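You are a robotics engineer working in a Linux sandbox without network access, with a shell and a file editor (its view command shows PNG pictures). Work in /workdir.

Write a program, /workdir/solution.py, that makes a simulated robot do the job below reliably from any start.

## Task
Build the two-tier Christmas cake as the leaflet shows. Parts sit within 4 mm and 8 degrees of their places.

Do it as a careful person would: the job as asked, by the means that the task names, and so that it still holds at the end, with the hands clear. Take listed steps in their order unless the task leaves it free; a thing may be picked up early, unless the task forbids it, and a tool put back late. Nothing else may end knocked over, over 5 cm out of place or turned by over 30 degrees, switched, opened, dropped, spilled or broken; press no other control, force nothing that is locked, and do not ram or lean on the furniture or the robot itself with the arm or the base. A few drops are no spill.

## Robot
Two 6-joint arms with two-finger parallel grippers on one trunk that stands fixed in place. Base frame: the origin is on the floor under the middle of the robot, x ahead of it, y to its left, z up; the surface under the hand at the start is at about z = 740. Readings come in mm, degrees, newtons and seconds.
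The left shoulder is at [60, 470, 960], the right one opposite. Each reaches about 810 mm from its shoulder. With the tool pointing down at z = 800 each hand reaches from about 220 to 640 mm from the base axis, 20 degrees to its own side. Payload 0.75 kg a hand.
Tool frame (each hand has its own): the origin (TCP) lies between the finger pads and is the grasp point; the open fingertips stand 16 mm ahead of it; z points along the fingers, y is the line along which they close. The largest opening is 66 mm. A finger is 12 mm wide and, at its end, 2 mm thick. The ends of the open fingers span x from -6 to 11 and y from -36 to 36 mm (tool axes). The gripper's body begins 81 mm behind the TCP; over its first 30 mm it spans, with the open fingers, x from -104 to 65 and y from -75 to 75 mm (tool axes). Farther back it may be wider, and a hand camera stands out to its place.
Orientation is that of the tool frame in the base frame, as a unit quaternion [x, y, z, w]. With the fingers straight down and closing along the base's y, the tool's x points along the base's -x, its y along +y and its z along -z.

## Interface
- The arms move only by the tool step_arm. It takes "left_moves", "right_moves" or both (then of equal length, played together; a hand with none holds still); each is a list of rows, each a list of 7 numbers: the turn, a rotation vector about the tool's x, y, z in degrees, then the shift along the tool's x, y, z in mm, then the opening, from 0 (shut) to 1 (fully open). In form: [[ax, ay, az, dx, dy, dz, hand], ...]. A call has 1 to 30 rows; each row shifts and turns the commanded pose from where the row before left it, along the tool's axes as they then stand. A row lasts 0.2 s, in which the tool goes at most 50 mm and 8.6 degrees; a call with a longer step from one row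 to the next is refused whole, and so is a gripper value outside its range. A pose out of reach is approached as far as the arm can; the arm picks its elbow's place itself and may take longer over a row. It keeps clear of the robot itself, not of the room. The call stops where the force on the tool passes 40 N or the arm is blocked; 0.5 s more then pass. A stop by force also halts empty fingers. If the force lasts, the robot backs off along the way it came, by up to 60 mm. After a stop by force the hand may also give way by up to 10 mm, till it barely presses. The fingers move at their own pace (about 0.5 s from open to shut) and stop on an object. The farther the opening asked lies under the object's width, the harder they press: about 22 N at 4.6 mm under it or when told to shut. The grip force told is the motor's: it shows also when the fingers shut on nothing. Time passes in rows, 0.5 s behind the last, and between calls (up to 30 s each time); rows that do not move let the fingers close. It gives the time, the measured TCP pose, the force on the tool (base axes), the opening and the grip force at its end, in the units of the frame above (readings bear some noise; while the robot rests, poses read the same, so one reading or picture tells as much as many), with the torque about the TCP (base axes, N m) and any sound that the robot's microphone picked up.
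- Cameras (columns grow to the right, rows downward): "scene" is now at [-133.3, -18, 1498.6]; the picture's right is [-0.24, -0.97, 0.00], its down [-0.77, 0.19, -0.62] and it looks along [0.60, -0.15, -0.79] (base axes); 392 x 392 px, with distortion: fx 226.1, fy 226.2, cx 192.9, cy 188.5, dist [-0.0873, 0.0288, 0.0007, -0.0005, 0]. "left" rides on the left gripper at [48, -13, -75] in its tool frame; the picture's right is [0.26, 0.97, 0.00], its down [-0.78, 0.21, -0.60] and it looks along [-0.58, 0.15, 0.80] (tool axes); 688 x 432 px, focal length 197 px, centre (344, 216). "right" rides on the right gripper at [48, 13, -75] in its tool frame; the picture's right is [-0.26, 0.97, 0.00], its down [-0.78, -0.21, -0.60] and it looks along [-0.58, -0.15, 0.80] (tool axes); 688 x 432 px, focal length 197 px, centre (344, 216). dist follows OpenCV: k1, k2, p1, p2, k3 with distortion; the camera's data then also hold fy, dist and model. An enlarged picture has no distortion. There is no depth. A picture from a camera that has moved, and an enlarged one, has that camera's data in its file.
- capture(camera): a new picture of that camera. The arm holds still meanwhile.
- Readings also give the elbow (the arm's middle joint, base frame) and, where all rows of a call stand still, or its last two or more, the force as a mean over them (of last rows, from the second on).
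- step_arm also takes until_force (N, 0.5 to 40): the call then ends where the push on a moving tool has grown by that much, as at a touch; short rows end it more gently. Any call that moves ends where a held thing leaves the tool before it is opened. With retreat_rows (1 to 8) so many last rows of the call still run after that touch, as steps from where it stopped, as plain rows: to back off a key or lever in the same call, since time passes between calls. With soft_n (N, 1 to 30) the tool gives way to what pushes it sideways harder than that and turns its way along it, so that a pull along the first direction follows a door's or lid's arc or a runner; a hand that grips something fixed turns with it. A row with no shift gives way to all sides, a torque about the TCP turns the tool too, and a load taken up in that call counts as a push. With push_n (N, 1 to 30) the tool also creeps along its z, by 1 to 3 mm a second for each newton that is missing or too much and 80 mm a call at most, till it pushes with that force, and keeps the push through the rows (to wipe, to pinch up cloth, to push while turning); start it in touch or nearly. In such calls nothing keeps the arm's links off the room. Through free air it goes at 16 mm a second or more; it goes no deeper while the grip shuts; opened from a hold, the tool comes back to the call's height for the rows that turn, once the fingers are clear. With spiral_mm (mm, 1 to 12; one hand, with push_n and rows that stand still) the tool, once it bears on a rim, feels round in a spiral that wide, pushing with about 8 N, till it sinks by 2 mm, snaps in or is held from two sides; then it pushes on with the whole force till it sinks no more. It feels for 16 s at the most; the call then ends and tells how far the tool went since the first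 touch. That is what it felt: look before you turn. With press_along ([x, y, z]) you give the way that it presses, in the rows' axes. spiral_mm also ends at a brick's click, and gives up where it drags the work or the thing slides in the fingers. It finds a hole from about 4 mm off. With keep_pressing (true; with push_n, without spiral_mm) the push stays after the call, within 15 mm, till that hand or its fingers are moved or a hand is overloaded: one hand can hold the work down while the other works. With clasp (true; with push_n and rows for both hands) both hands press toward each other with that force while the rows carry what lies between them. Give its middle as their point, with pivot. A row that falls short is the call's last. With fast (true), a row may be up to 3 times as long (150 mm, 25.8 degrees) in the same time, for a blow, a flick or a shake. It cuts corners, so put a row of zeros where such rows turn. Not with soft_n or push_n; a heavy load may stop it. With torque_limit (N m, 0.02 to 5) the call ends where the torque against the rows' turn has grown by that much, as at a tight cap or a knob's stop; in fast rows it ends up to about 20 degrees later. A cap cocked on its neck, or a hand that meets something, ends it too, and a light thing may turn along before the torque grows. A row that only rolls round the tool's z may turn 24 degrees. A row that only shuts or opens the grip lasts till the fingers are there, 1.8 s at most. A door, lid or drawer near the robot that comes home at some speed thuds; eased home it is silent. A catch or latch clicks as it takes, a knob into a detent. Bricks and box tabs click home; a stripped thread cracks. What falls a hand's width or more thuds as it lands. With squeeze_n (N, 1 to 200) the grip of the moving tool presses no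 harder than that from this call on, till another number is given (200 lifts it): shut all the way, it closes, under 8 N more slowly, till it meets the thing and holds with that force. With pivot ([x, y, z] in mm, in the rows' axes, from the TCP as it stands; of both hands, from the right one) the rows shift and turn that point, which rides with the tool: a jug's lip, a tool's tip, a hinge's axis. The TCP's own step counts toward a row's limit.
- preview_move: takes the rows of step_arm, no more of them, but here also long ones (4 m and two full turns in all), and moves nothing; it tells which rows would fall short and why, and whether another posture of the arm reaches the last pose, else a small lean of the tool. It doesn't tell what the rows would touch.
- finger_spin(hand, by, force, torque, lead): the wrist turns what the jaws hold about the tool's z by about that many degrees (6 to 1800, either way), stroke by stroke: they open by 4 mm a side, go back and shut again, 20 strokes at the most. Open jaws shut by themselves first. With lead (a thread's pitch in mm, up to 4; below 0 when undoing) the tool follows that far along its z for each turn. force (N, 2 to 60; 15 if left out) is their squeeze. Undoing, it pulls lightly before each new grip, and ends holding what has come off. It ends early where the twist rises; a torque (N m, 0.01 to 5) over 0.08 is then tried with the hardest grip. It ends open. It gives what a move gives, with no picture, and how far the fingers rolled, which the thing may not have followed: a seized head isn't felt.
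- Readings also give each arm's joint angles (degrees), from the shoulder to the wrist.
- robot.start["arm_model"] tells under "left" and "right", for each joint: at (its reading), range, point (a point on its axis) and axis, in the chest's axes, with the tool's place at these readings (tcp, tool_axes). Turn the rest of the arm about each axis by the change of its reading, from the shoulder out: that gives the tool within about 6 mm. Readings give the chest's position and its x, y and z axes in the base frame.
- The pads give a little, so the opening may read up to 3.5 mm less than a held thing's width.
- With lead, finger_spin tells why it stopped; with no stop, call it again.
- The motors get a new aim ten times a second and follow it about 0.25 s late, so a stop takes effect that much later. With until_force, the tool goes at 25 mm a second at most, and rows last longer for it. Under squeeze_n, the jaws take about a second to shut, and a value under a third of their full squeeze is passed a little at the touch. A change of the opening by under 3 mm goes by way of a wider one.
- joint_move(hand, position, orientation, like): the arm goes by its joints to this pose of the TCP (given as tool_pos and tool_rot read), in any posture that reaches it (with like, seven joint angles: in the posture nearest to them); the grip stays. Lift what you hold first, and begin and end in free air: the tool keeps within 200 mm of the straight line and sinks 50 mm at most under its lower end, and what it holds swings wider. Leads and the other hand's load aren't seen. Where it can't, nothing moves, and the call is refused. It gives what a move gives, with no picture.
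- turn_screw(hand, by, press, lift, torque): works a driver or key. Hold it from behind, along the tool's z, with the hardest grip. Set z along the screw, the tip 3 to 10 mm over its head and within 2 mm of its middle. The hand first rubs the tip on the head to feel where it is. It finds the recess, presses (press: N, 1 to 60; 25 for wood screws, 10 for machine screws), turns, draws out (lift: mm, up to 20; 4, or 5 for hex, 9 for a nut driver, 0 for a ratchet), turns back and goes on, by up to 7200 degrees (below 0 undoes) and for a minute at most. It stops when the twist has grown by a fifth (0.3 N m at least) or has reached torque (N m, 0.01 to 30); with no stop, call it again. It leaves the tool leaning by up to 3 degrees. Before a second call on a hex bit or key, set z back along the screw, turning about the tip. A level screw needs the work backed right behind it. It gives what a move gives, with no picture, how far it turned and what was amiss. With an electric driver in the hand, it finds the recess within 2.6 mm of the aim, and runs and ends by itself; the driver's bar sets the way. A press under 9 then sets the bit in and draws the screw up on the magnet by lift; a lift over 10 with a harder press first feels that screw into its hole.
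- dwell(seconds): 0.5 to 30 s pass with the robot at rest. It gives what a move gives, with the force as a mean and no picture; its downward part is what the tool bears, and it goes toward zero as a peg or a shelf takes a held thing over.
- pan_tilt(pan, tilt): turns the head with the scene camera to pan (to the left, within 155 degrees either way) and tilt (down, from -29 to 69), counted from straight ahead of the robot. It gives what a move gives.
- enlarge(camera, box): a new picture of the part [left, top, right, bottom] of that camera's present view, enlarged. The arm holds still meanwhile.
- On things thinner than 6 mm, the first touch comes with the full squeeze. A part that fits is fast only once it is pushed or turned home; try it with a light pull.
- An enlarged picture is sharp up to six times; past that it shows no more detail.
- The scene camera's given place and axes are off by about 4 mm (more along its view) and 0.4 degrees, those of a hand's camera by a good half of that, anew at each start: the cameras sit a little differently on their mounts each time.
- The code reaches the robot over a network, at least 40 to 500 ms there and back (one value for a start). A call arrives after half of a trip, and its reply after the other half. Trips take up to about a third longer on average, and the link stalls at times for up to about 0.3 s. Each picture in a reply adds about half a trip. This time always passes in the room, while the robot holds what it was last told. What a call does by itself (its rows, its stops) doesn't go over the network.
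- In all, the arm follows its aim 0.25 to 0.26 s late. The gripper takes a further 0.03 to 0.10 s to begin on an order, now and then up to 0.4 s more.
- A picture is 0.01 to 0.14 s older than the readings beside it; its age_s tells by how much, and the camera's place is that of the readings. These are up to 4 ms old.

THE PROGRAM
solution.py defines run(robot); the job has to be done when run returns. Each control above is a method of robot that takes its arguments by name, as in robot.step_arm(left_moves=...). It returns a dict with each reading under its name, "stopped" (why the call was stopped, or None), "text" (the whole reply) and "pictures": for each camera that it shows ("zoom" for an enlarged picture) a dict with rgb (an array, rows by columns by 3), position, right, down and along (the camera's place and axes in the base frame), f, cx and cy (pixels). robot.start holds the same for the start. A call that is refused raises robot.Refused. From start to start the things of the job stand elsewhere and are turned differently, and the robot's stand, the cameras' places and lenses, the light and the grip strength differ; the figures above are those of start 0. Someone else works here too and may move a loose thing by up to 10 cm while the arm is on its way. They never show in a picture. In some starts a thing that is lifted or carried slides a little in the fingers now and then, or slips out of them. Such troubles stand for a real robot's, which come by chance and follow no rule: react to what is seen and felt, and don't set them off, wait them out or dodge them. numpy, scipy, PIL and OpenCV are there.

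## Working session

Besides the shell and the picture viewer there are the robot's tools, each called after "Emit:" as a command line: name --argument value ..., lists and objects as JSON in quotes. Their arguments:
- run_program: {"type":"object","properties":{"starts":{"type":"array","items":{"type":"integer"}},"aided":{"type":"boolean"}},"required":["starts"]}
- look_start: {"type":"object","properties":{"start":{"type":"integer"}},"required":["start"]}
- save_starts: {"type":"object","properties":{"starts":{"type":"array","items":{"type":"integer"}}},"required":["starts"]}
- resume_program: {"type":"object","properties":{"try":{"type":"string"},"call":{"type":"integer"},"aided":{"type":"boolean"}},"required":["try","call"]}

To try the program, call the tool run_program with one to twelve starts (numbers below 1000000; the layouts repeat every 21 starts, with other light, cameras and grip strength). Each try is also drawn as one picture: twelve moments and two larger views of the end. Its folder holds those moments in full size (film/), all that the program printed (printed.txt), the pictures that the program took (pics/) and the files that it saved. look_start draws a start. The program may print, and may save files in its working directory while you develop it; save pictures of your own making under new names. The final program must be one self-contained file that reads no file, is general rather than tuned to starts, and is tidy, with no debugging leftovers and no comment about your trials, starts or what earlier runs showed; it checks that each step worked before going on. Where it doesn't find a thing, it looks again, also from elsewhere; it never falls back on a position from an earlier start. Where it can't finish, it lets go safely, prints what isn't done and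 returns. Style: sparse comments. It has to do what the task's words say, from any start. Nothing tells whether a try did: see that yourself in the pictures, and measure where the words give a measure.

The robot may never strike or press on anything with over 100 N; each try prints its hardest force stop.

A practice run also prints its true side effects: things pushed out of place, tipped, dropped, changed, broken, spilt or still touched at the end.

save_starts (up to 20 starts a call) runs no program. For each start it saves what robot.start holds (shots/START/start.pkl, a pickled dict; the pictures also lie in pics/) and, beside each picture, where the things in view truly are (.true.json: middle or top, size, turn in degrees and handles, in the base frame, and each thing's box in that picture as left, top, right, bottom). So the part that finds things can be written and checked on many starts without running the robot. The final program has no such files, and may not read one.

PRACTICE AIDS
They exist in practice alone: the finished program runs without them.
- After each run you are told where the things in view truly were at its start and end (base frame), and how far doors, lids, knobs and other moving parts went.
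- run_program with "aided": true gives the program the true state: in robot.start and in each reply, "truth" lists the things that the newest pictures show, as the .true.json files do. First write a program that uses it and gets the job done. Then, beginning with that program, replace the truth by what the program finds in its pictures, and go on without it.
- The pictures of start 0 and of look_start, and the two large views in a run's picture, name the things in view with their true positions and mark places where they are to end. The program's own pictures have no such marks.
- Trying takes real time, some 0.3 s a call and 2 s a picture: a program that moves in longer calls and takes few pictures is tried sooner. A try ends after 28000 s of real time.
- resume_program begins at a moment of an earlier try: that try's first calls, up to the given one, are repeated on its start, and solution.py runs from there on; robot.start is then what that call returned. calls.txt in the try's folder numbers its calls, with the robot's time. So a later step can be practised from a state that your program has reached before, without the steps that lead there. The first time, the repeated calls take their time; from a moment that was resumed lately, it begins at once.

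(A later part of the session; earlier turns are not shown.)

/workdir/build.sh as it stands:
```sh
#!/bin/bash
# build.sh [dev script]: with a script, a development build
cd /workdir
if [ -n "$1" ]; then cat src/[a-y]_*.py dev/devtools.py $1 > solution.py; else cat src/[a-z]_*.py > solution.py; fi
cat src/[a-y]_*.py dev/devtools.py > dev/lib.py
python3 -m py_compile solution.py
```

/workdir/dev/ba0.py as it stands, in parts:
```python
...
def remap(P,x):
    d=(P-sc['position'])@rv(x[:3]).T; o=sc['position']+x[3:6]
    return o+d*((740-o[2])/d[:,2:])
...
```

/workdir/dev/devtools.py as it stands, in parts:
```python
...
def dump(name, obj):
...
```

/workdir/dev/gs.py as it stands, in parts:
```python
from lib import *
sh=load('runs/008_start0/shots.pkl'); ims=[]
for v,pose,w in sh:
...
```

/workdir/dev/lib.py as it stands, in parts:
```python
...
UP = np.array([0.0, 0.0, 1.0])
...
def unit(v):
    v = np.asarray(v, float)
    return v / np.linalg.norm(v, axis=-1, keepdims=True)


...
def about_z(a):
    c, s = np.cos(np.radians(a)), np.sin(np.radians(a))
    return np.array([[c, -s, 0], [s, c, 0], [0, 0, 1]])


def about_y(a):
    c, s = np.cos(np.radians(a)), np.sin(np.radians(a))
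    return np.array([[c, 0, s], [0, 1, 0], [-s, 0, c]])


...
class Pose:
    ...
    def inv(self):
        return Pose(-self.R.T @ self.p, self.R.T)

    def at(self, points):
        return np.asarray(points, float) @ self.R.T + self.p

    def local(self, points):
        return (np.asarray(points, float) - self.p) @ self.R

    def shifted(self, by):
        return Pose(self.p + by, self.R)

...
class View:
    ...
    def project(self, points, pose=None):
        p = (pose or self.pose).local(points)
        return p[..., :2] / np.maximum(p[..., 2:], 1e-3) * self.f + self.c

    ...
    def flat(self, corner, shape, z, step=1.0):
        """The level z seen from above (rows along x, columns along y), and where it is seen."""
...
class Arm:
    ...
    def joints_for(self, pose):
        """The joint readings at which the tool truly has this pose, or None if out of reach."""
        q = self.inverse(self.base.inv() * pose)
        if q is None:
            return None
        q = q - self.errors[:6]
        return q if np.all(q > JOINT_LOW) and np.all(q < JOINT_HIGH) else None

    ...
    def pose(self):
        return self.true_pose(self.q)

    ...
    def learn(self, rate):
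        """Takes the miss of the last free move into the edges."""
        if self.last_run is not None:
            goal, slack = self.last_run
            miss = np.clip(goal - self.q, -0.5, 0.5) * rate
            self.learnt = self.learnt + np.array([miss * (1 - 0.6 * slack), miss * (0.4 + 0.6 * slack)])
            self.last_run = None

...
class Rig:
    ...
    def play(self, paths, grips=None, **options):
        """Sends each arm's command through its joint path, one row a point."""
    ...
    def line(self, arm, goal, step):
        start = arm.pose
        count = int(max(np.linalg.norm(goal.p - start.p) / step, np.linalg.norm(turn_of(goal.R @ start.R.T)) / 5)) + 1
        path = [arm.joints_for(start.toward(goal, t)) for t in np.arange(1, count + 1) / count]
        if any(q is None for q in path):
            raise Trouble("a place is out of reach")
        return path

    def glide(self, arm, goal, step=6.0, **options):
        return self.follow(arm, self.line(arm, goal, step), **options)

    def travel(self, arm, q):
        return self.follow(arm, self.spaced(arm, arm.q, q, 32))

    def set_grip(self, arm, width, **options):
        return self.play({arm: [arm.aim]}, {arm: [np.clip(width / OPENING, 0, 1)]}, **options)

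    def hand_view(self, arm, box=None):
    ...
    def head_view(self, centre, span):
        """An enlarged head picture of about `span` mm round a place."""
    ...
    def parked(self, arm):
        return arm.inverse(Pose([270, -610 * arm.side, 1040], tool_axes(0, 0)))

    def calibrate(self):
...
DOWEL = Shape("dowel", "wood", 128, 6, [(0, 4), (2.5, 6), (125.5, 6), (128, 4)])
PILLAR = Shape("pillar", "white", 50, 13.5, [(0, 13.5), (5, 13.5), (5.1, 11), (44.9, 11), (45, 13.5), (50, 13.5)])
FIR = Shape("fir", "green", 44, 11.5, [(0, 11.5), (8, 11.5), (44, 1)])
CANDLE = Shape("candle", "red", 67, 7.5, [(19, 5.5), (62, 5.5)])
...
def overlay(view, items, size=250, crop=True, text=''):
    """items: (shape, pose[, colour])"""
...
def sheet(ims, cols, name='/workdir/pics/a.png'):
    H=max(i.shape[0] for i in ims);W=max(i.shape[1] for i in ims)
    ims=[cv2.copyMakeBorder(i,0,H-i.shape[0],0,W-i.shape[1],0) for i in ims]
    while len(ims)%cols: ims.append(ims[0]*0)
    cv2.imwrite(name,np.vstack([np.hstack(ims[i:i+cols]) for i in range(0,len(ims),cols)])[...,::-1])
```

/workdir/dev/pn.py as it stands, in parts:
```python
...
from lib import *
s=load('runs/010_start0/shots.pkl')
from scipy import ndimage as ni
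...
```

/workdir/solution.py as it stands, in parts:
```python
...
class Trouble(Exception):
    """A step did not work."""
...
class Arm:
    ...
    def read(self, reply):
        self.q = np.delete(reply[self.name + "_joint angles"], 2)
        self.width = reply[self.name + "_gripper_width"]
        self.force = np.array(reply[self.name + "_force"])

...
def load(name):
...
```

View /workdir/pics/a.png

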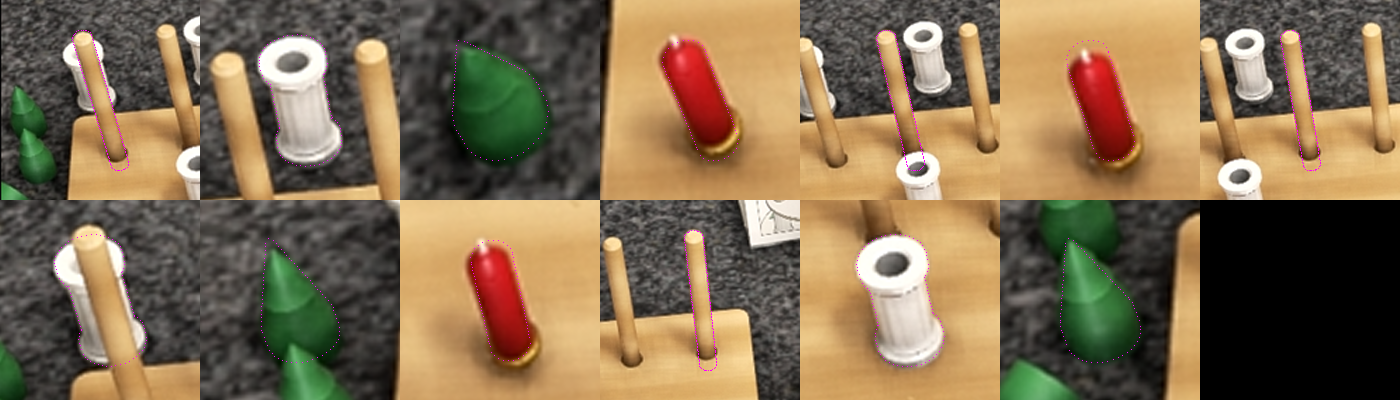

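```bash
cd /workdir && cat > dev/t5.py <<'E'
PINCH=np.array([3.5,0,5.])
def grasp(h,th):
    R=about_y(180-th).T
    return Pose(PINCH-h*R[:,2],R)
def tool_for(base,g,spin): return Pose(base,about_z(spin))*g.inv()
def zoom(rig,arm,pts,margin=1.3):
    eye=arm.pose*arm.eye; p=eye.local(pts); u=p[:,:2]/p[:,2:]*197+[344,216]
    c=(u.min(0)+u.max(0))/2; s=np.clip((np.ptp(u,axis=0)*margin/[688,432]).max(),1/6,1); half=np.array([344,216])*s
    c=np.clip(c,half,[688,432]-half)
    return rig.hand_view(arm,[int(x) for x in (*(c-half),*(c+half))])
def holes(rig,c,z,half,radius):
    v=rig.head_view([*c,z],2.4*half); step=half/200; rgb,_=v.flat(np.array(c)-half,(400,400),z,step)
    g=rgb.max(2); n,lab,st,cen=cv2.connectedComponentsWithStats((g<0.42*np.percentile(g,80)).astype('u1'))
    P=np.array([cen[i][::-1]*step+np.array(c)-half for i in range(1,n) if 8<st[i,4]*step**2<250]); P=P[np.abs(np.linalg.norm(P-c,axis=1)-radius)<radius*.25]
    print('holes',P,P.mean(0)); return P
def run(robot):
    rig=Rig(robot); rig.calibrate(); L,R=rig.arms
    dump('cal.pkl',dict(survey=rig.survey,arms=rig.arms,head=rig.head,fix=rig.head_fix,chart=rig.chart))
    for a in rig.arms: rig.travel(a,rig.parked(a))
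    H=holes(rig,[480.5,-163.7],816,90,58); h2=holes(rig,[295.3,-124.5],790,40,26)
    shots=[]
    def settle(arm,g,n=2,step=6):
        for i in range(n):
            s=rig.glide(arm,g,step); v=rig.hand_view(arm); arm.learn(.5)
        print('   err',arm.pose.p-g.p,s or '')
    def go(arm,g,up=1020):
        a=arm.pose
        if a.p[2]<up-30:
            q=arm.joints_for(Pose([*a.p[:2],up],a.R))
            if q is not None: rig.travel(arm,q)
        q=arm.joints_for(Pose([*g.p[:2],max(up,g.p[2])],g.R))
        if q is not None: rig.travel(arm,q)
        rig.travel(arm,arm.joints_for(g))
    def look(tag,sh,pose,arms):
        pts=pose.at([[x,y,z] for x in(-12,12) for y in(-12,12) for z in(-5,sh.length+5)])
        vs=[zoom(rig,a,pts) for a in arms]+[rig.head_view(pts.mean(0),200)]
        shots.append((tag,sh,pose,vs,L.pose,R.pose)); print(tag,L.width,R.width,L.force,R.force); dump('shots.pkl',shots)
    def do(sh,base,gl,spin,gr,target,spin2,depth,grips):
        g=tool_for(base,gl,spin); pre=g.shifted(-g.axis*45)
        rig.set_grip(L,2*sh.radius+20); go(L,pre); settle(L,pre,1); look('pre',sh,Pose(base),[L])
        settle(L,g,2); rig.set_grip(L,0); rig.play({L:[L.aim]*2}); rig.hand_view(L); gl=L.pose.inv()*Pose(base,about_z(spin)); look('shut',sh,L.pose*gl,[L])
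        rig.glide(L,L.pose.shifted(UP*25),4); rig.glide(L,L.pose.shifted(UP*50),10)
        meet=np.array([340,10,900-grips])
        go(L,tool_for(meet,gl,-75),1000); rig.hand_view(L)
        part=L.pose*gl; t=tool_for(part.p,gr,75)
        rig.set_grip(R,2*sh.radius+20); go(R,t.shifted(-t.axis*110)); rig.hand_view(R); look('meet',sh,L.pose*gl,[L,R])
        settle(R,t.shifted(-t.axis*30),1); settle(R,t,2); rig.set_grip(R,0); rig.play({R:[R.aim]*2}); look('both',sh,L.pose*gl,[L,R])
        gr=R.pose.inv()*Pose((L.pose*gl).p,about_z(75))
        rig.set_grip(L,2*sh.radius+20); rig.glide(L,L.pose.shifted(-L.pose.axis*100),10); rig.hand_view(L); rig.hand_view(R); look('taken',sh,R.pose*gr,[L,R])
        g=tool_for(target,gr,spin2); go(R,g.shifted(UP*(depth+50)),1040); settle(R,g.shifted(UP*(depth+6)),2); look('hover',sh,R.pose*gr,[R])
        for z in (depth-6,depth/2,2,-3,-10):
            if z<depth: settle(R,g.shifted(UP*z),1,3); print('      z',z,R.force)
        look('in',sh,R.pose*gr,[R])
        settle(R,g,1,3); rig.set_grip(R,2*sh.radius+16); rig.glide(R,R.pose.shifted(-R.pose.axis*50),8); rig.hand_view(R); look('left',sh,Pose(target),[R])
        rig.glide(R,R.pose.shifted(UP*60),15)
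    k=H[np.argmin(H.sum(1))]; k2=h2[np.argmin(h2.sum(1))]
    do(DOWEL,[543.7,107.1,743],grasp(80,50),-40,grasp(113,40),[*k,752],35,64,100)
    do(PILLAR,[485.7,96.3,758],grasp(15,50),-55,grasp(39,45),[*k,816],35,64,30)
    do(CANDLE,[333,159.2,743],grasp(30,50),-50,grasp(52,40),[*k2,775],55,15,40)
    do(FIR,[264.7,216.6,740],grasp(9,45),-50,grasp(28,45),[*k,870],35,10,20)
E
./build.sh dev/t5.py
```

```text
(no output)
```

Emit:
run_program --starts '[0]'

```text
start 0: the program crashed; ended at 85 s after 42 calls; force stops 0; side effects: none; picture: runs/011_start0/film.png
truly, at the start (base frame, mm): large iced cake middle [486.0, -165.0, 778.0], turned -93.0 degrees; cake dowel middle [550.0, 158.0, 807.0], turned -90.0 degrees; cake pillar middle [633.0, 94.0, 765.0], turned -99.0 degrees; sugar fir middle [269.0, 214.0, 762.0], turned 161.0 degrees; cake candle middle [338.0, 158.0, 776.0], turned -90.0 degrees; cake dowel middle [550.0, 106.0, 807.0], turned -90.0 degrees; cake pillar middle [359.0, 238.0, 752.0], turned -10.0 degrees; sugar fir middle [511.0, 239.0, 748.0], turned 45.0 degrees; cake candle middle [338.0, 106.0, 776.0], turned -90.0 degrees; cake dowel middle [550.0, 54.0, 807.0], turned -90.0 degrees; cake pillar middle [620.0, 178.0, 765.0], turned 33.0 degrees; sugar fir middle [598.0, 224.0, 762.0], turned -168.0 degrees; cake candle middle [340.0, 56.0, 776.0], turned -90.0 degrees; cake dowel middle [550.0, 2.0, 807.0], turned -90.0 degrees; cake pillar middle [491.0, 95.0, 783.0], turned -172.0 degrees; sugar fir middle [557.0, 215.0, 762.0], turned -169.0 degrees
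truly, at the end (base frame, mm): large iced cake middle [486.0, -165.0, 778.0], turned -93.0 degrees; cake dowel middle [550.0, 158.0, 807.0], turned -90.0 degrees; cake pillar middle [633.0, 94.0, 765.0], turned -99.0 degrees; sugar fir middle [269.0, 214.0, 762.0], turned 161.0 degrees; cake candle middle [338.0, 158.0, 776.0], turned -90.0 degrees; cake dowel middle [550.0, 106.0, 807.0], turned -90.0 degrees; cake pillar middle [359.0, 238.0, 752.0], turned -10.0 degrees; sugar fir middle [511.0, 239.0, 748.0], turned 45.0 degrees; cake candle middle [338.0, 106.0, 776.0], turned -90.0 degrees; cake dowel middle [550.0, 54.0, 807.0], turned -90.0 degrees; cake pillar middle [620.0, 178.0, 765.0], turned 33.0 degrees; sugar fir middle [598.0, 224.0, 762.0], turned -168.0 degrees; cake candle middle [340.0, 56.0, 776.0], turned -90.0 degrees; cake dowel middle [550.0, 2.0, 807.0], turned -90.0 degrees; cake pillar middle [491.0, 95.0, 783.0], turned -172.0 degrees; sugar fir middle [557.0, 215.0, 762.0], turned -169.0 degrees
calibration 16 0.17121251347693756 [array([ 0.29, -0.08,  0.11, -0.76,  1.16, -2.32, -1.64,  0.14,  0.33,  0.13,  0.04,  2.63, -0.73, -1.38,  0.08, -0.26,  0.02]), array([-0.59, -0.49,  0.25,  2.2 ,  1.77,  0.26,  1.68, -0.88, -0.33,  0.22,  0.42,  0.7 , -1.42,  1.95,  0.03,  0.12,  0.01])]
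holes [[ 435.41 -201.16]
 [ 440.3  -119.6 ]
 [ 516.99 -206.05]
 [ 521.92 -124.53]] [ 478.65 -162.84]
holes [[ 270.11 -128.13]
 [ 291.74  -98.57]
 [ 299.69 -149.78]
 [ 321.31 -120.14]] [ 295.71 -124.16]
Traceback (most recent call last):
  File "solution.py", line 686, in run
    do(DOWEL,[543.7,107.1,743],grasp(80,50),-40,grasp(113,40),[*k,752],35,64,100)
    ~~^^^^^^^^^^^^^^^^^^^^^^^^^^^^^^^^^^^^^^^^^^^^^^^^^^^^^^^^^^^^^^^^^^^^^^^^^^^
  File "solution.py", line 669, in do
    rig.set_grip(L,2*sh.radius+20); go(L,pre); settle(L,pre,1); look('pre',sh,Pose(base),[L])
                                    ~~^^^^^^^
  File "solution.py", line 662, in go
    rig.travel(arm,arm.joints_for(g))
    ~~~~~~~~~~^^^^^^^^^^^^^^^^^^^^^^^
  File "solution.py", line 405, in travel
    return self.follow(arm, self.spaced(arm, arm.q, q, 32))
                            ~~~~~~~~~~~^^^^^^^^^^^^^^^^^^^
  File "solution.py", line 378, in spaced
    probe = [arm.forward(a + (b - a) * t) for t in np.linspace(0, 1, 9)]
                              ~~^~~
TypeError: unsupported operand type(s) for -: 'NoneType' and 'float'
```

```bash
cd /workdir && python3 - <<'E'
s=open('dev/t5.py').read()
s=s.replace("def run(robot):","""def near(arm,base,g,spin,ups):
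    for d in sorted(range(-90,91,5),key=abs):
        t=tool_for(base,g,spin+d)
        if all(arm.joints_for(t.shifted(UP*u-t.axis*b)) is not None for u,b in ups): return spin+d
    raise Trouble('no spin')
def run(robot):""")
s=s.replace("        g=tool_for(base,gl,spin);","        spin=near(L,base,gl,spin,[(0,0),(0,45),(80,0)]); spin2=near(R,target,gr,spin2,[(0,0),(0,50),(depth+50,0),(40,50)]); print(sh.name,spin,spin2)\n        g=tool_for(base,gl,spin);")
s=s.replace("grasp(80,50),-40","grasp(85,35),-40").replace("grasp(15,50),-55","grasp(15,45),-55")
s=s.replace("go(L,tool_for(meet,gl,-75),1000)","go(L,tool_for(meet,gl,near(L,meet,gl,-80,[(0,0),(0,100)])),1000)")
s=s.replace("t=tool_for(part.p,gr,75)","sp=near(R,part.p,gr,85,[(0,0),(0,110)]); t=tool_for(part.p,gr,sp)").replace("about_z(75)","about_z(sp)")
open('dev/t5.py','w').write(s)
E
./build.sh dev/t5.py; python3 - <<'E'
import sys; sys.path.insert(0,'dev')
exec(open('solution.py').read())
d=load('runs/011_start0/cal.pkl'); L,R=d['arms']
k=[435.4,-201.2];k2=[270,-128]
for sh,base,gl,spin,gr,target,spin2,depth,grips in ((DOWEL,[543.7,107.1,743],grasp(85,35),-40,grasp(113,40),[*k,752],35,64,100),(PILLAR,[485.7,96.3,758],grasp(15,45),-55,grasp(39,45),[*k,816],35,64,30),(CANDLE,[333,159.2,743],grasp(30,50),-50,grasp(52,40),[*k2,775],55,15,40),(FIR,[264.7,216.6,740],grasp(9,45),-50,grasp(28,45),[*k,870],35,10,20)):
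    meet=np.array([340,10,900-grips])
    print(near(L,base,gl,spin,[(0,0),(0,45),(80,0)]),near(R,target,gr,spin2,[(0,0),(0,50),(depth+50,0),(40,50)]),near(L,meet,gl,-80,[(0,0),(0,100)]),near(R,meet,gr,85,[(0,0),(0,110)]))
import pickle
s=pickle.load(open('shots/0/start.pkl','rb')); print(s['arm_model']['right']['range'])
E
```

```text
-40 20 -80 85
-55 25 -80 85
-65 45 -80 85
-90 25 -80 85
[[-175.0, 175.0], [-104.0, 70.0], [0.0, 0.0], [2.0, 178.0], [-175.0, 175.0], [-105.0, 126.0], [-175.0, 175.0]]
```

Emit:
run_program --starts '[0]'

```text
start 0: the program crashed; ended at 301 s after 178 calls; force stops 1, the hardest at 40 N; side effects: none; picture: runs/012_start0/film.png
truly, at the start (base frame, mm): large iced cake middle [486.0, -165.0, 778.0], turned -93.0 degrees; cake dowel middle [550.0, 158.0, 807.0], turned -90.0 degrees; cake pillar middle [633.0, 94.0, 765.0], turned -99.0 degrees; sugar fir middle [269.0, 214.0, 762.0], turned 161.0 degrees; cake candle middle [338.0, 158.0, 776.0], turned -90.0 degrees; cake dowel middle [550.0, 106.0, 807.0], turned -90.0 degrees; cake pillar middle [359.0, 238.0, 752.0], turned -10.0 degrees; sugar fir middle [511.0, 239.0, 748.0], turned 45.0 degrees; cake candle middle [338.0, 106.0, 776.0], turned -90.0 degrees; cake dowel middle [550.0, 54.0, 807.0], turned -90.0 degrees; cake pillar middle [620.0, 178.0, 765.0], turned 33.0 degrees; sugar fir middle [598.0, 224.0, 762.0], turned -168.0 degrees; cake candle middle [340.0, 56.0, 776.0], turned -90.0 degrees; cake dowel middle [550.0, 2.0, 807.0], turned -90.0 degrees; cake pillar middle [491.0, 95.0, 783.0], turned -172.0 degrees; sugar fir middle [557.0, 215.0, 762.0], turned -169.0 degrees
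truly, at the end (base frame, mm): large iced cake middle [486.0, -165.0, 778.0], turned -93.0 degrees; cake dowel middle [550.0, 158.0, 807.0], turned -90.0 degrees; cake pillar middle [633.0, 94.0, 765.0], turned -99.0 degrees; sugar fir middle [269.0, 214.0, 762.0], turned 161.0 degrees; cake candle middle [338.0, 158.0, 776.0], turned -90.0 degrees; cake dowel middle [495.0, -191.0, 822.0], turned 103.0 degrees; cake pillar middle [359.0, 238.0, 752.0], turned -10.0 degrees; sugar fir middle [511.0, 239.0, 748.0], turned 45.0 degrees; cake candle middle [344.0, 107.0, 776.0], turned -69.0 degrees; cake dowel middle [550.0, 54.0, 807.0], turned -90.0 degrees; cake pillar middle [620.0, 178.0, 765.0], turned 33.0 degrees; sugar fir middle [598.0, 224.0, 762.0], turned -168.0 degrees; cake candle middle [340.0, 56.0, 776.0], turned -90.0 degrees; cake dowel middle [550.0, 2.0, 807.0], turned -90.0 degrees; cake pillar middle [415.0, 115.0, 770.0], turned 7.0 degrees; sugar fir middle [557.0, 215.0, 762.0], turned -169.0 degrees
es [[ 270.01 -128.04]
 [ 291.65  -98.45]
 [ 299.58 -149.62]
 [ 321.19 -120.05]] [ 295.61 -124.04]
dowel -40 20
   err [0.28 0.42 1.71] 
pre 31.9 66.0 [-0.4  1.1 -1.1] [ 0.8 -1.4 -1.6]
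   err [-1.18  1.04  0.61] 
shut 10.7 66.0 [ 3.3 -1.5  0. ] [ 0.   0.1 -0.2]
meet 10.7 32.1 [-0.1 -1.2 -0.7] [-1.6 -2.5 -2.6]
   err [-1.34 -1.06  0.24] 
   err [ 7.51 -4.66  9.01] 
both 10.7 10.9 [-0.5  7.  -3.6] [-0.4 -5.5  5.6]
taken 31.8 10.9 [-3.1  4.1  0.9] [1.9 2.9 1. ]
   err [-0.53  2.15  0.66] 
hover 31.8 10.9 [-0.1  0.6  0.6] [2.4 1.5 0.3]
   err [0.29 2.69 5.75] 
      z 58 [2.6 0.8 2.5]
   err [ 2.73  4.85 15.77] 
      z 32.0 [2.  1.  5.8]
   err [ 2.23  2.12 12.64] 
      z 2 [ 1.7 -0.3  9. ]
   err [ 1.1   4.95 11.11] 
      z -3 [2.2 0.4 6.2]
   err [1.09 1.98 8.77] 
      z -10 [-0.1  0.6  7.1]
in 31.8 10.8 [0.6 0.5 0.5] [-0.1  0.6  7.1]
   err [-1.31 -1.31 -0.32] 
left 31.8 27.5 [-0.3  0.5  0.3] [-1.8 -0.8  0.3]
pillar -55 25
   err [ 0.27 -3.68  8.4 ] 
pre 46.7 27.5 [-2.2  2.7 -1.2] [-1.7 -1.1 -0.7]
   err [ 1.63 -1.94  5.17] 
shut 19.5 27.5 [-0.6  1.4  0.5] [-0.5 -0.6 -1.4]
meet 19.5 46.9 [0.1 0.  0.3] [ 1.   1.  -0.5]
   err [-4.33  0.31 -9.19] 
   err [ 3.21 -3.81 -1.46] 
both 19.1 30.9 [ 3.   8.5 -0.2] [ 1.5 -3.8  3.1]
taken 47.3 0.0 [-4.2  5.1  0.2] [-1.1 -1.1 -1.3]
   err [-14.3   23.63   3.82] 
hover 47.3 0.0 [-0.6  2.8  0.6] [ 2.4  3.3 -1.7]
   err [-16.63  20.9    0.99] 
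      z 58 [ 1.1 -0.3 -1.8]
   err [-14.67  23.16   2.79] 
      z 32.0 [ 2.4  1.9 -0.6]
Traceback (most recent call last):
  File "solution.py", line 693, in run
    do(PILLAR,[485.7,96.3,758],grasp(15,45),-55,grasp(39,45),[*k,816],35,64,30)
    ~~^^^^^^^^^^^^^^^^^^^^^^^^^^^^^^^^^^^^^^^^^^^^^^^^^^^^^^^^^^^^^^^^^^^^^^^^^
  File "solution.py", line 687, in do
    if z<depth: settle(R,g.shifted(UP*z),1,3); print('      z',z,R.force)
                ~~~~~~^^^^^^^^^^^^^^^^^^^^^^^
  File "solution.py", line 658, in settle
    s=rig.glide(arm,g,step); v=rig.hand_view(arm); arm.learn(.5)
  File "solution.py", line 402, in glide
    return self.follow(arm, self.line(arm, goal, step), **options)
                            ~~~~~~~~~^^^^^^^^^^^^^^^^^
  File "solution.py", line 398, in line
    raise Trouble("a place is out of reach")
<run_path>.Trouble: a place is out of reach
```

```bash
cd /workdir && cat > dev/v12.py <<'E'
from lib import *
s=load(sys.argv[1]+'/shots.pkl') if (sys:=__import__('sys')) else 0
a,b=int(sys.argv[2]),int(sys.argv[3])
ims=[]
for tag,sh,pose,vs,lp,rp in s[a:b]:
    for v in vs: ims.append(overlay(v,[(sh,pose)],250,text=tag+' '+v.camera))
sheet(ims,6)
E
python3 dev/v12.py runs/012_start0 0 14; grep -n -i "stop\|clear" runs/012_start0/calls.txt | head; sed -n 60,66p runs/012_start0/calls.txt | cut -c1-200
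```

```text
60 115.4 s step_arm
61 117.7 s step_arm
62 118.1 s capture
63 119.7 s step_arm
64 125.7 s step_arm
65 127.2 s step_arm
66 127.7 s capture
```

View /workdir/pics/a.png

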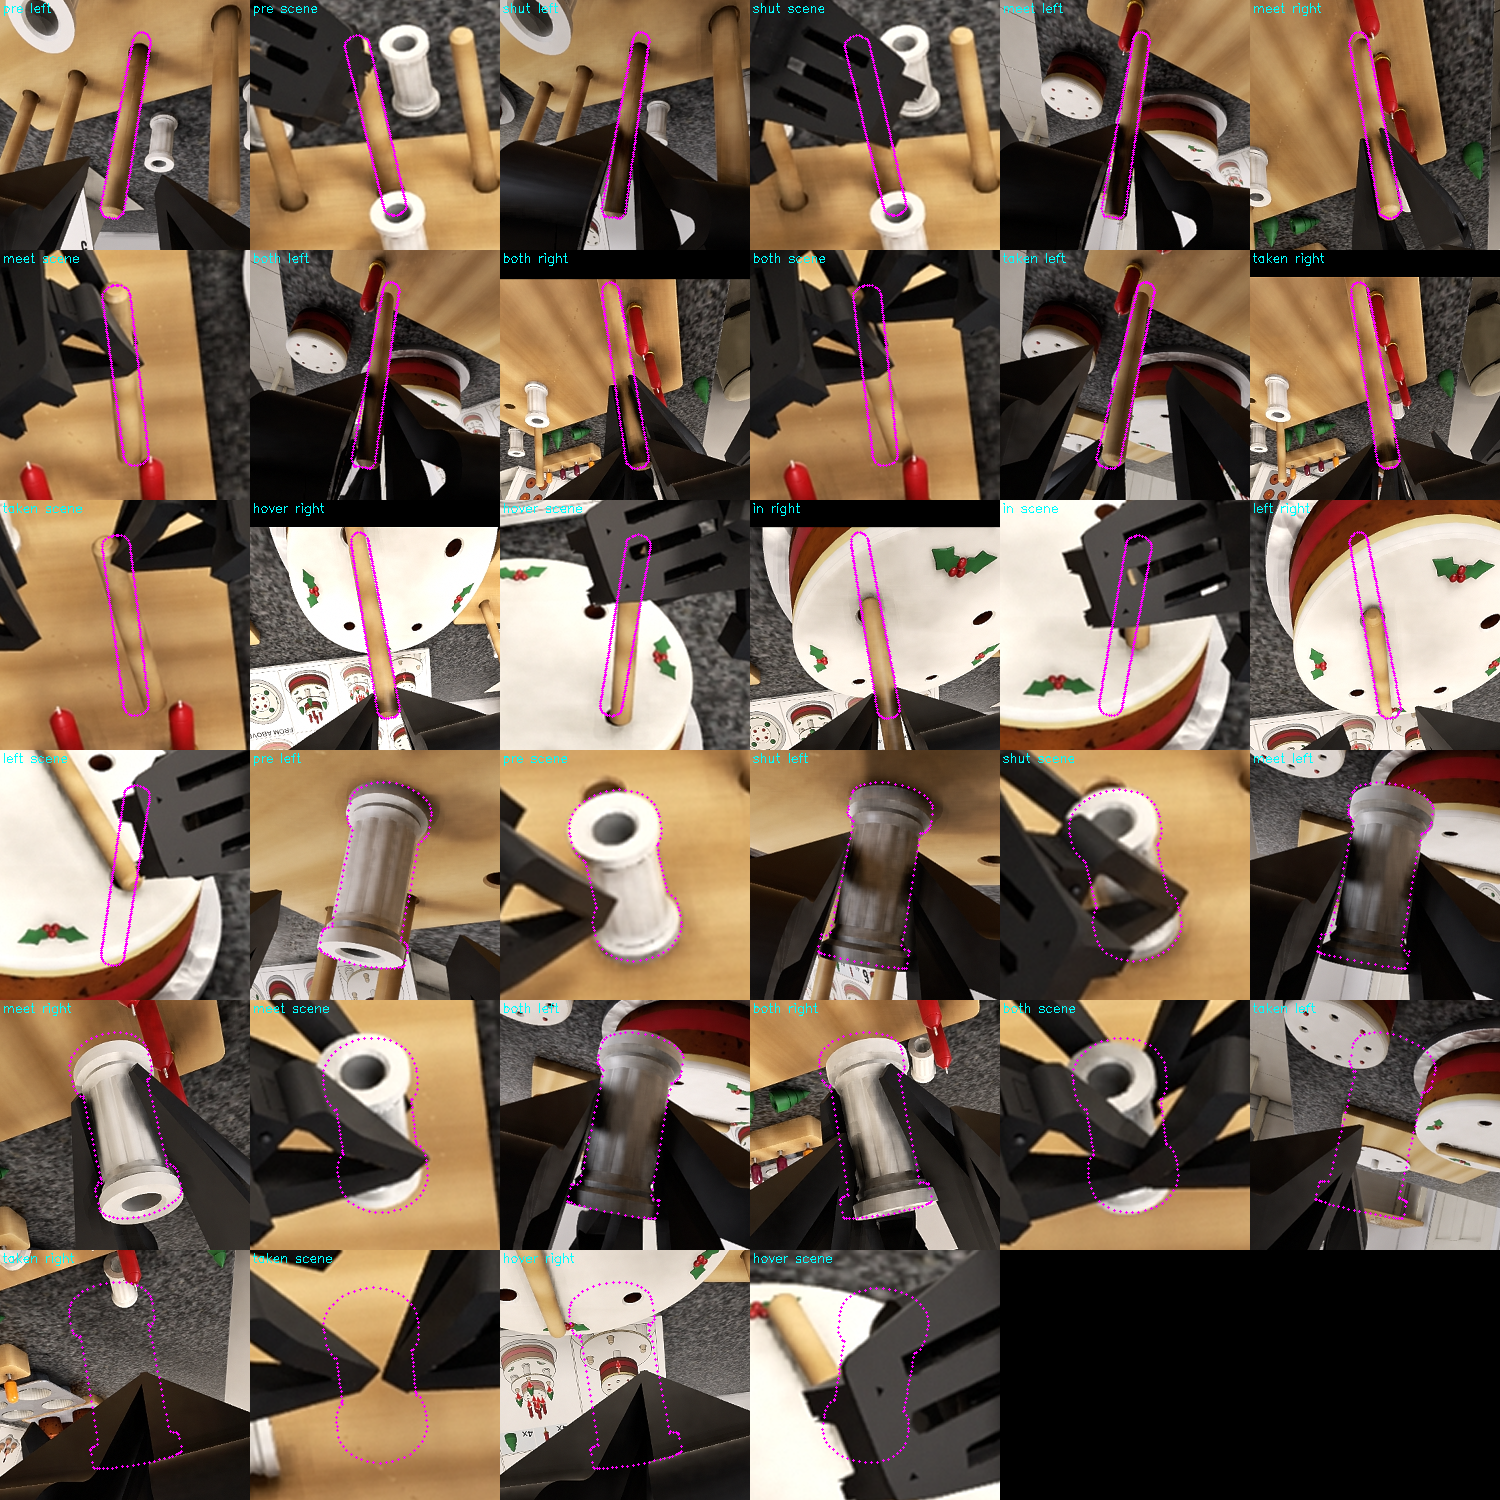

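```bash
cd /workdir && python3 - <<'E'
import json,glob,numpy as np
for k in range(21):
    T=json.load(open(glob.glob(f'shots/{k}/pics/*scene.true.json')[0]))['things']
    g=lambda n:[t for t in T if t['name']==n]
    c=np.array(g('large iced cake')[0]['centre'][:2]); d=lambda p,s:int(np.hypot(p[0]-60,p[1]-s*470))
    print(k,c.astype(int),'L',d(c,1),'R',d(c,-1),'dowR',sorted(d(t['centre'],-1) for t in g('cake dowel')),'canR',max(d(t['centre'],-1) for t in g('cake candle')),' '.join(f"{t['name'].split()[-1][0]}{'_' if t['tilt']>30 else ''}({t['centre'][0]:.0f},{t['centre'][1]:.0f})" for t in g('cake pillar')+g('sugar fir')))
E
ls runs/012_start0/film
```

```text
0 [ 486 -165] L 764 R 523 dowR [680, 717, 756, 796] canR 686 p(633,94) p_(359,238) p(620,178) p(491,95) f(269,214) f_(511,239) f(598,224) f(557,215)
1 [ 547 -105] L 753 R 608 dowR [751, 788, 826, 866] canR 753 p(334,61) p(379,302) p(485,211) p(550,95) f(516,299) f(319,223) f(661,241) f(320,136)
2 [ 545 -164] L 798 R 573 dowR [717, 752, 789, 828] canR 708 p(616,234) p(521,144) p(674,198) p(440,109) f(421,234) f(356,244) f(473,249) f(397,-98)
3 [ 579 -210] L 855 R 580 dowR [685, 718, 753, 791] canR 664 p(677,160) p(508,-2) p(374,-106) p(537,207) f(400,183) f(447,-2) f(533,164) f(312,7)
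4 [ 566 -272] L 898 R 543 dowR [655, 686, 719, 755] canR 621 p(412,114) p(551,34) p(327,-102) p(634,-31) f(329,13) f(317,59) f(601,142) f(456,113)
5 [ 569 -209] L 848 R 572 dowR [685, 718, 753, 791] canR 664 p(396,-115) p(555,-30) p(339,151) p(446,-30) f_(405,194) f(532,178) f(584,161) f(314,21)
6 [ 553 -226] L 852 R 550 dowR [685, 718, 753, 791] canR 664 p(506,205) p(622,186) p(438,0) p(472,100) f(317,37) f(330,167) f(416,171) f(659,-50)
7 [ 531 -282] L 887 R 507 dowR [615, 647, 683, 720] canR 596 p(359,110) p(284,-156) p(542,105) p_(466,133) f(439,-46) f(319,155) f(611,24) f(374,-60)
8 [ 563 -217] L 851 R 563 dowR [685, 718, 753, 791] canR 664 p(342,180) p(660,85) p(311,-48) p(328,64) f(317,-132) f(601,165) f(472,107) f(651,171)
9 [ 525 -154] L 778 R 562 dowR [680, 717, 756, 796] canR 686 p(351,-82) p(392,116) p(401,253) p(452,211) f(279,24) f(431,57) f(526,216) f(278,195)
10 [565 -67] L 737 R 646 dowR [786, 825, 865, 906] canR 798 p(535,144) p(630,337) p(344,30) p(678,141) f(311,280) f(428,173) f(540,325) f(317,221)
11 [ 509 -175] L 785 R 537 dowR [680, 717, 756, 796] canR 686 p(410,235) p(613,218) p(448,60) p(612,68) f(460,245) f_(250,170) f(279,-14) f(468,137)
12 [ 505 -164] L 774 R 540 dowR [680, 717, 756, 796] canR 686 p(634,75) p(275,129) p(392,86) p(404,-3) f_(308,-80) f(606,234) f(289,230) f(350,-83)
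13 [ 541 -180] L 808 R 561 dowR [717, 752, 789, 828] canR 708 p(406,211) p_(313,-31) p_(648,217) p(392,-264) f(658,31) f(466,236) f(612,256) f(558,90)
14 [ 557 -274] L 894 R 534 dowR [655, 686, 719, 755] canR 621 p(348,-171) p(502,146) p(399,108) p(314,10) f(672,67) f(554,56) f(448,-6) f(353,146)
15 [ 516 -112] L 739 R 579 dowR [715, 754, 794, 836] canR 732 p(321,280) p(428,206) p(384,122) p(480,52) f_(259,147) f(460,263) f(293,-45) f(514,170)
16 [ 530 -167] L 791 R 559 dowR [691, 727, 766, 805] canR 692 p_(653,67) p(434,23) p(314,219) p(631,191) f_(659,145) f(360,219) f_(259,-5) f(350,-96)
17 [ 501 -162] L 770 R 537 dowR [680, 717, 756, 796] canR 686 p_(516,232) p(615,132) p(282,25) p(483,152) f(366,225) f(281,105) f(584,10) f(397,100)
18 [ 570 -231] L 866 R 563 dowR [685, 718, 753, 791] canR 664 p(333,77) p(623,167) p(558,198) p(313,-13) f(341,-120) f(393,171) f(567,9) f(448,121)
19 [ 517 -108] L 736 R 583 dowR [715, 754, 794, 836] canR 732 p(615,137) p(426,170) p_(274,8) p(536,291) f(288,247) f(586,187) f(276,144) f(281,84)
20 [ 517 -157] L 775 R 553 dowR [680, 717, 756, 796] canR 686 p(638,118) p(491,167) p(272,40) p(293,208) f(405,117) f(435,227) f(627,205) f(494,41)
00_0s.png
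01_13s.png
02_29s.png
03_59s.png
04_82s.png
05_99s.png
06_126s.png
07_149s.png
08_180s.png
09_223s.png
10_266s.png
11_301s.png
```

```bash
cd /workdir && cat > dev/fg.py <<'E'
from lib import *
s=load('runs/008_start0/shots.pkl')
ims=[]
for v,pose,w in s:
    if v.f<1000 or w<20: 
        if not (v.f>1000 and w<20): continue
    e=pose.local(v.pose.p); side=abs(e[1])>abs(e[0])
    if side and w>20: continue
    if not side and w<20: continue
    step=0.25
    a=np.arange(-60,60,step); z=np.arange(25,-110,-step)
    A,Z=np.meshgrid(a,z)
    P=np.stack([A,np.full_like(A,np.sign(e[1])*(w/2+5)),Z],-1) if side else np.stack([np.full_like(A,4),A,Z],-1)
    im=cv2.remap(v.rgb,v.project(pose.at(P)).astype('f4'),None,cv2.INTER_CUBIC)
    im=np.clip((im/255.)**0.55*255,0,255).astype('u1')
    for t in range(-60,61,10): cv2.line(im,(int((t+60)/step),0),(int((t+60)/step),im.shape[0]),(255,0,0) if t==0 else (255,255,0),1) if t%20==0 else 0
    for t in range(20,-110,-20): cv2.line(im,(0,int((25-t)/step)),(480,int((25-t)/step)),(255,0,0) if t==0 else (255,255,0),1)
    cv2.putText(im,str(e.round()),(3,14),0,0.5,(0,255,255),1); ims.append(im)
print(len(ims)); sheet(ims[:3],3)
E
python3 dev/fg.py
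```

```text
3
```

View /workdir/pics/a.png

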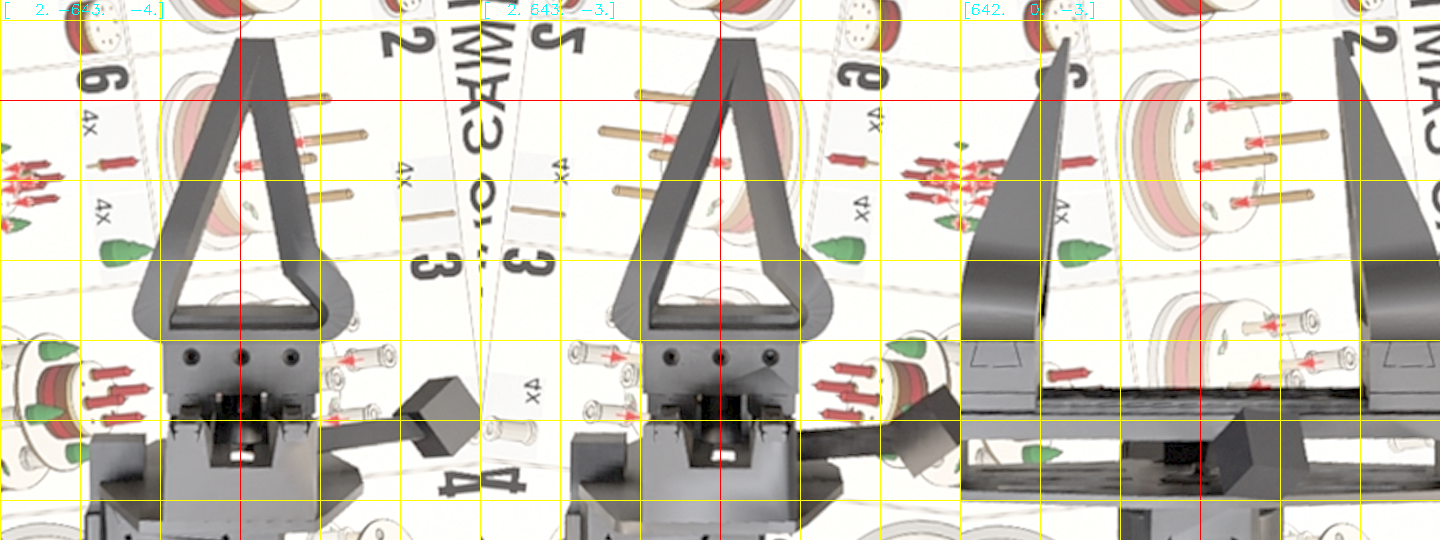

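Emit:
save_starts --starts '[34,55]'

```text
shots/34: start.pkl, pics/000_scene.true.json, pics/000_right.true.json, pics/000_left.true.json
shots/55: start.pkl, pics/000_scene.true.json, pics/000_right.true.json, pics/000_left.true.json
```

```bash
cd /workdir && python3 - <<'E'
import json,glob,numpy as np,pickle
for k in (13,34,55):
    T=json.load(open(glob.glob(f'shots/{k}/pics/*scene.true.json')[0]))['things']
    s=pickle.load(open(f'shots/{k}/start.pkl','rb'))
    print(k,s['chest position'],' '.join(f"{t['name'].split()[-1][0]}{'_' if t['tilt']>30 else ''}({t['centre'][0]:.0f},{t['centre'][1]:.0f},{t['centre'][2]:.0f})" for t in T))
E
python3 - <<'E'
import cv2
im=cv2.imread('/workdir/runs/012_start0/film.png'); print(im.shape)
h=im.shape[0]; cv2.imwrite('/workdir/pics/a.png',im[int(h*.58):])
E
```

```text
13 [0.0, -0.2, 959.9] c(541,-180,778) d(600,158,807) p(406,211,765) f(658,31,762) c(388,158,776) d(600,106,807) p_(313,-31,751) f(466,236,762) c(388,106,776) d(600,54,807) p_(648,217,752) f(612,256,762) c(390,56,776) d(600,2,807) p(392,-264,765) f(558,90,780)
34 [-0.1, -0.2, 959.9] c(541,-180,778) d(600,158,807) p(406,211,765) f(658,31,762) c(388,158,776) d(600,106,807) p_(313,-31,751) f(466,236,762) c(388,106,776) d(600,54,807) p_(648,217,752) f(612,256,762) c(390,56,776) d(600,2,807) p(392,-264,765) f(558,90,780)
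55 [-0.1, 0.0, 960.0] c(541,-180,778) d(600,158,807) p(406,211,765) c(388,158,776) d(600,106,807) p_(313,-31,751) f(466,236,762) c(388,106,776) d(600,54,807) p_(648,217,752) c(390,56,776) d(600,2,807) p(392,-264,765) c(388,1,776) p(526,-474,770) c(368,-157,765)
(1000, 1280, 3)
```

View /workdir/pics/a.png

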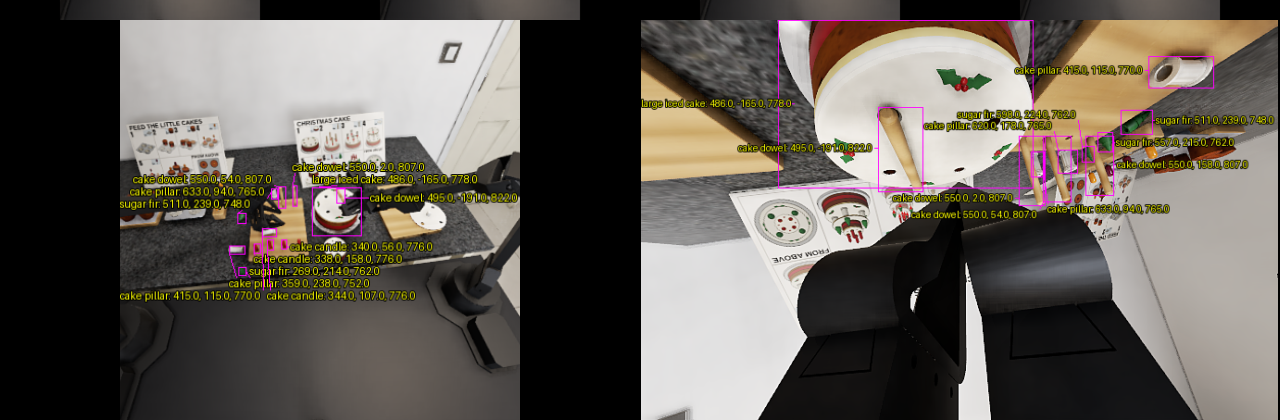

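```bash
cd /workdir && cat > dev/hl.py <<'E'
from lib import *
s=load('runs/012_start0/shots.pkl'); s2=load('runs/010_start0/shots.pkl')
H=np.array([[435.41,-201.16],[440.3,-119.6],[516.99,-206.05],[521.92,-124.53]])
def crop(v,p,half,size=250):
    d=unit(p-v.pose.p); r=unit(np.cross(d,UP)); u=np.cross(d,r)
    a=np.linspace(-half,half,size); A,B=np.meshgrid(a,a)
    im=cv2.remap(v.rgb,v.project(p+A[...,None]*r+B[...,None]*u).astype('f4'),None,cv2.INTER_CUBIC)
    cv2.drawMarker(im,(size//2,size//2),(0,255,0),0,8); cv2.putText(im,f'{v.camera} el{-np.degrees(np.arcsin(d[2])):.0f} {2*half}mm',(2,12),0,0.42,(0,160,255),1); return im
ims=[]
by={}
for x in s: by.setdefault(x[0],[]).append(x)
ims+= [crop(by['in'][0][3][0],np.r_[H[1],816],15),crop(by['in'][0][3][1],np.r_[H[1],816],15),crop(by['in'][0][3][0],np.r_[H[0],816],15)]
ims+= [crop(s2[5][2],np.r_[H[1]+[7,2],816],15),crop(s2[1][2],np.r_[321.6,-119.6,790],10),crop(s2[0][1],np.r_[270.1,-128.1,790],10)]
x=by['pre'][1]; ims+=[crop(x[3][0],x[2].at([0,0,25]),35),crop(x[3][1],x[2].at([0,0,25]),35)]
x=by['meet'][1]; ims+=[crop(x[3][1],x[2].at([0,0,25]),35)]
x=by['meet'][0]; ims+=[crop(x[3][1],x[2].at([0,0,0]),15),crop(x[3][1],x[2].at([0,0,124]),15)]
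x=by['left'][0]; ims+=[crop(x[3][0],np.r_[H[0],820],15)]
sheet(ims,6)
E
python3 dev/hl.py
```

```text
(no output)
```

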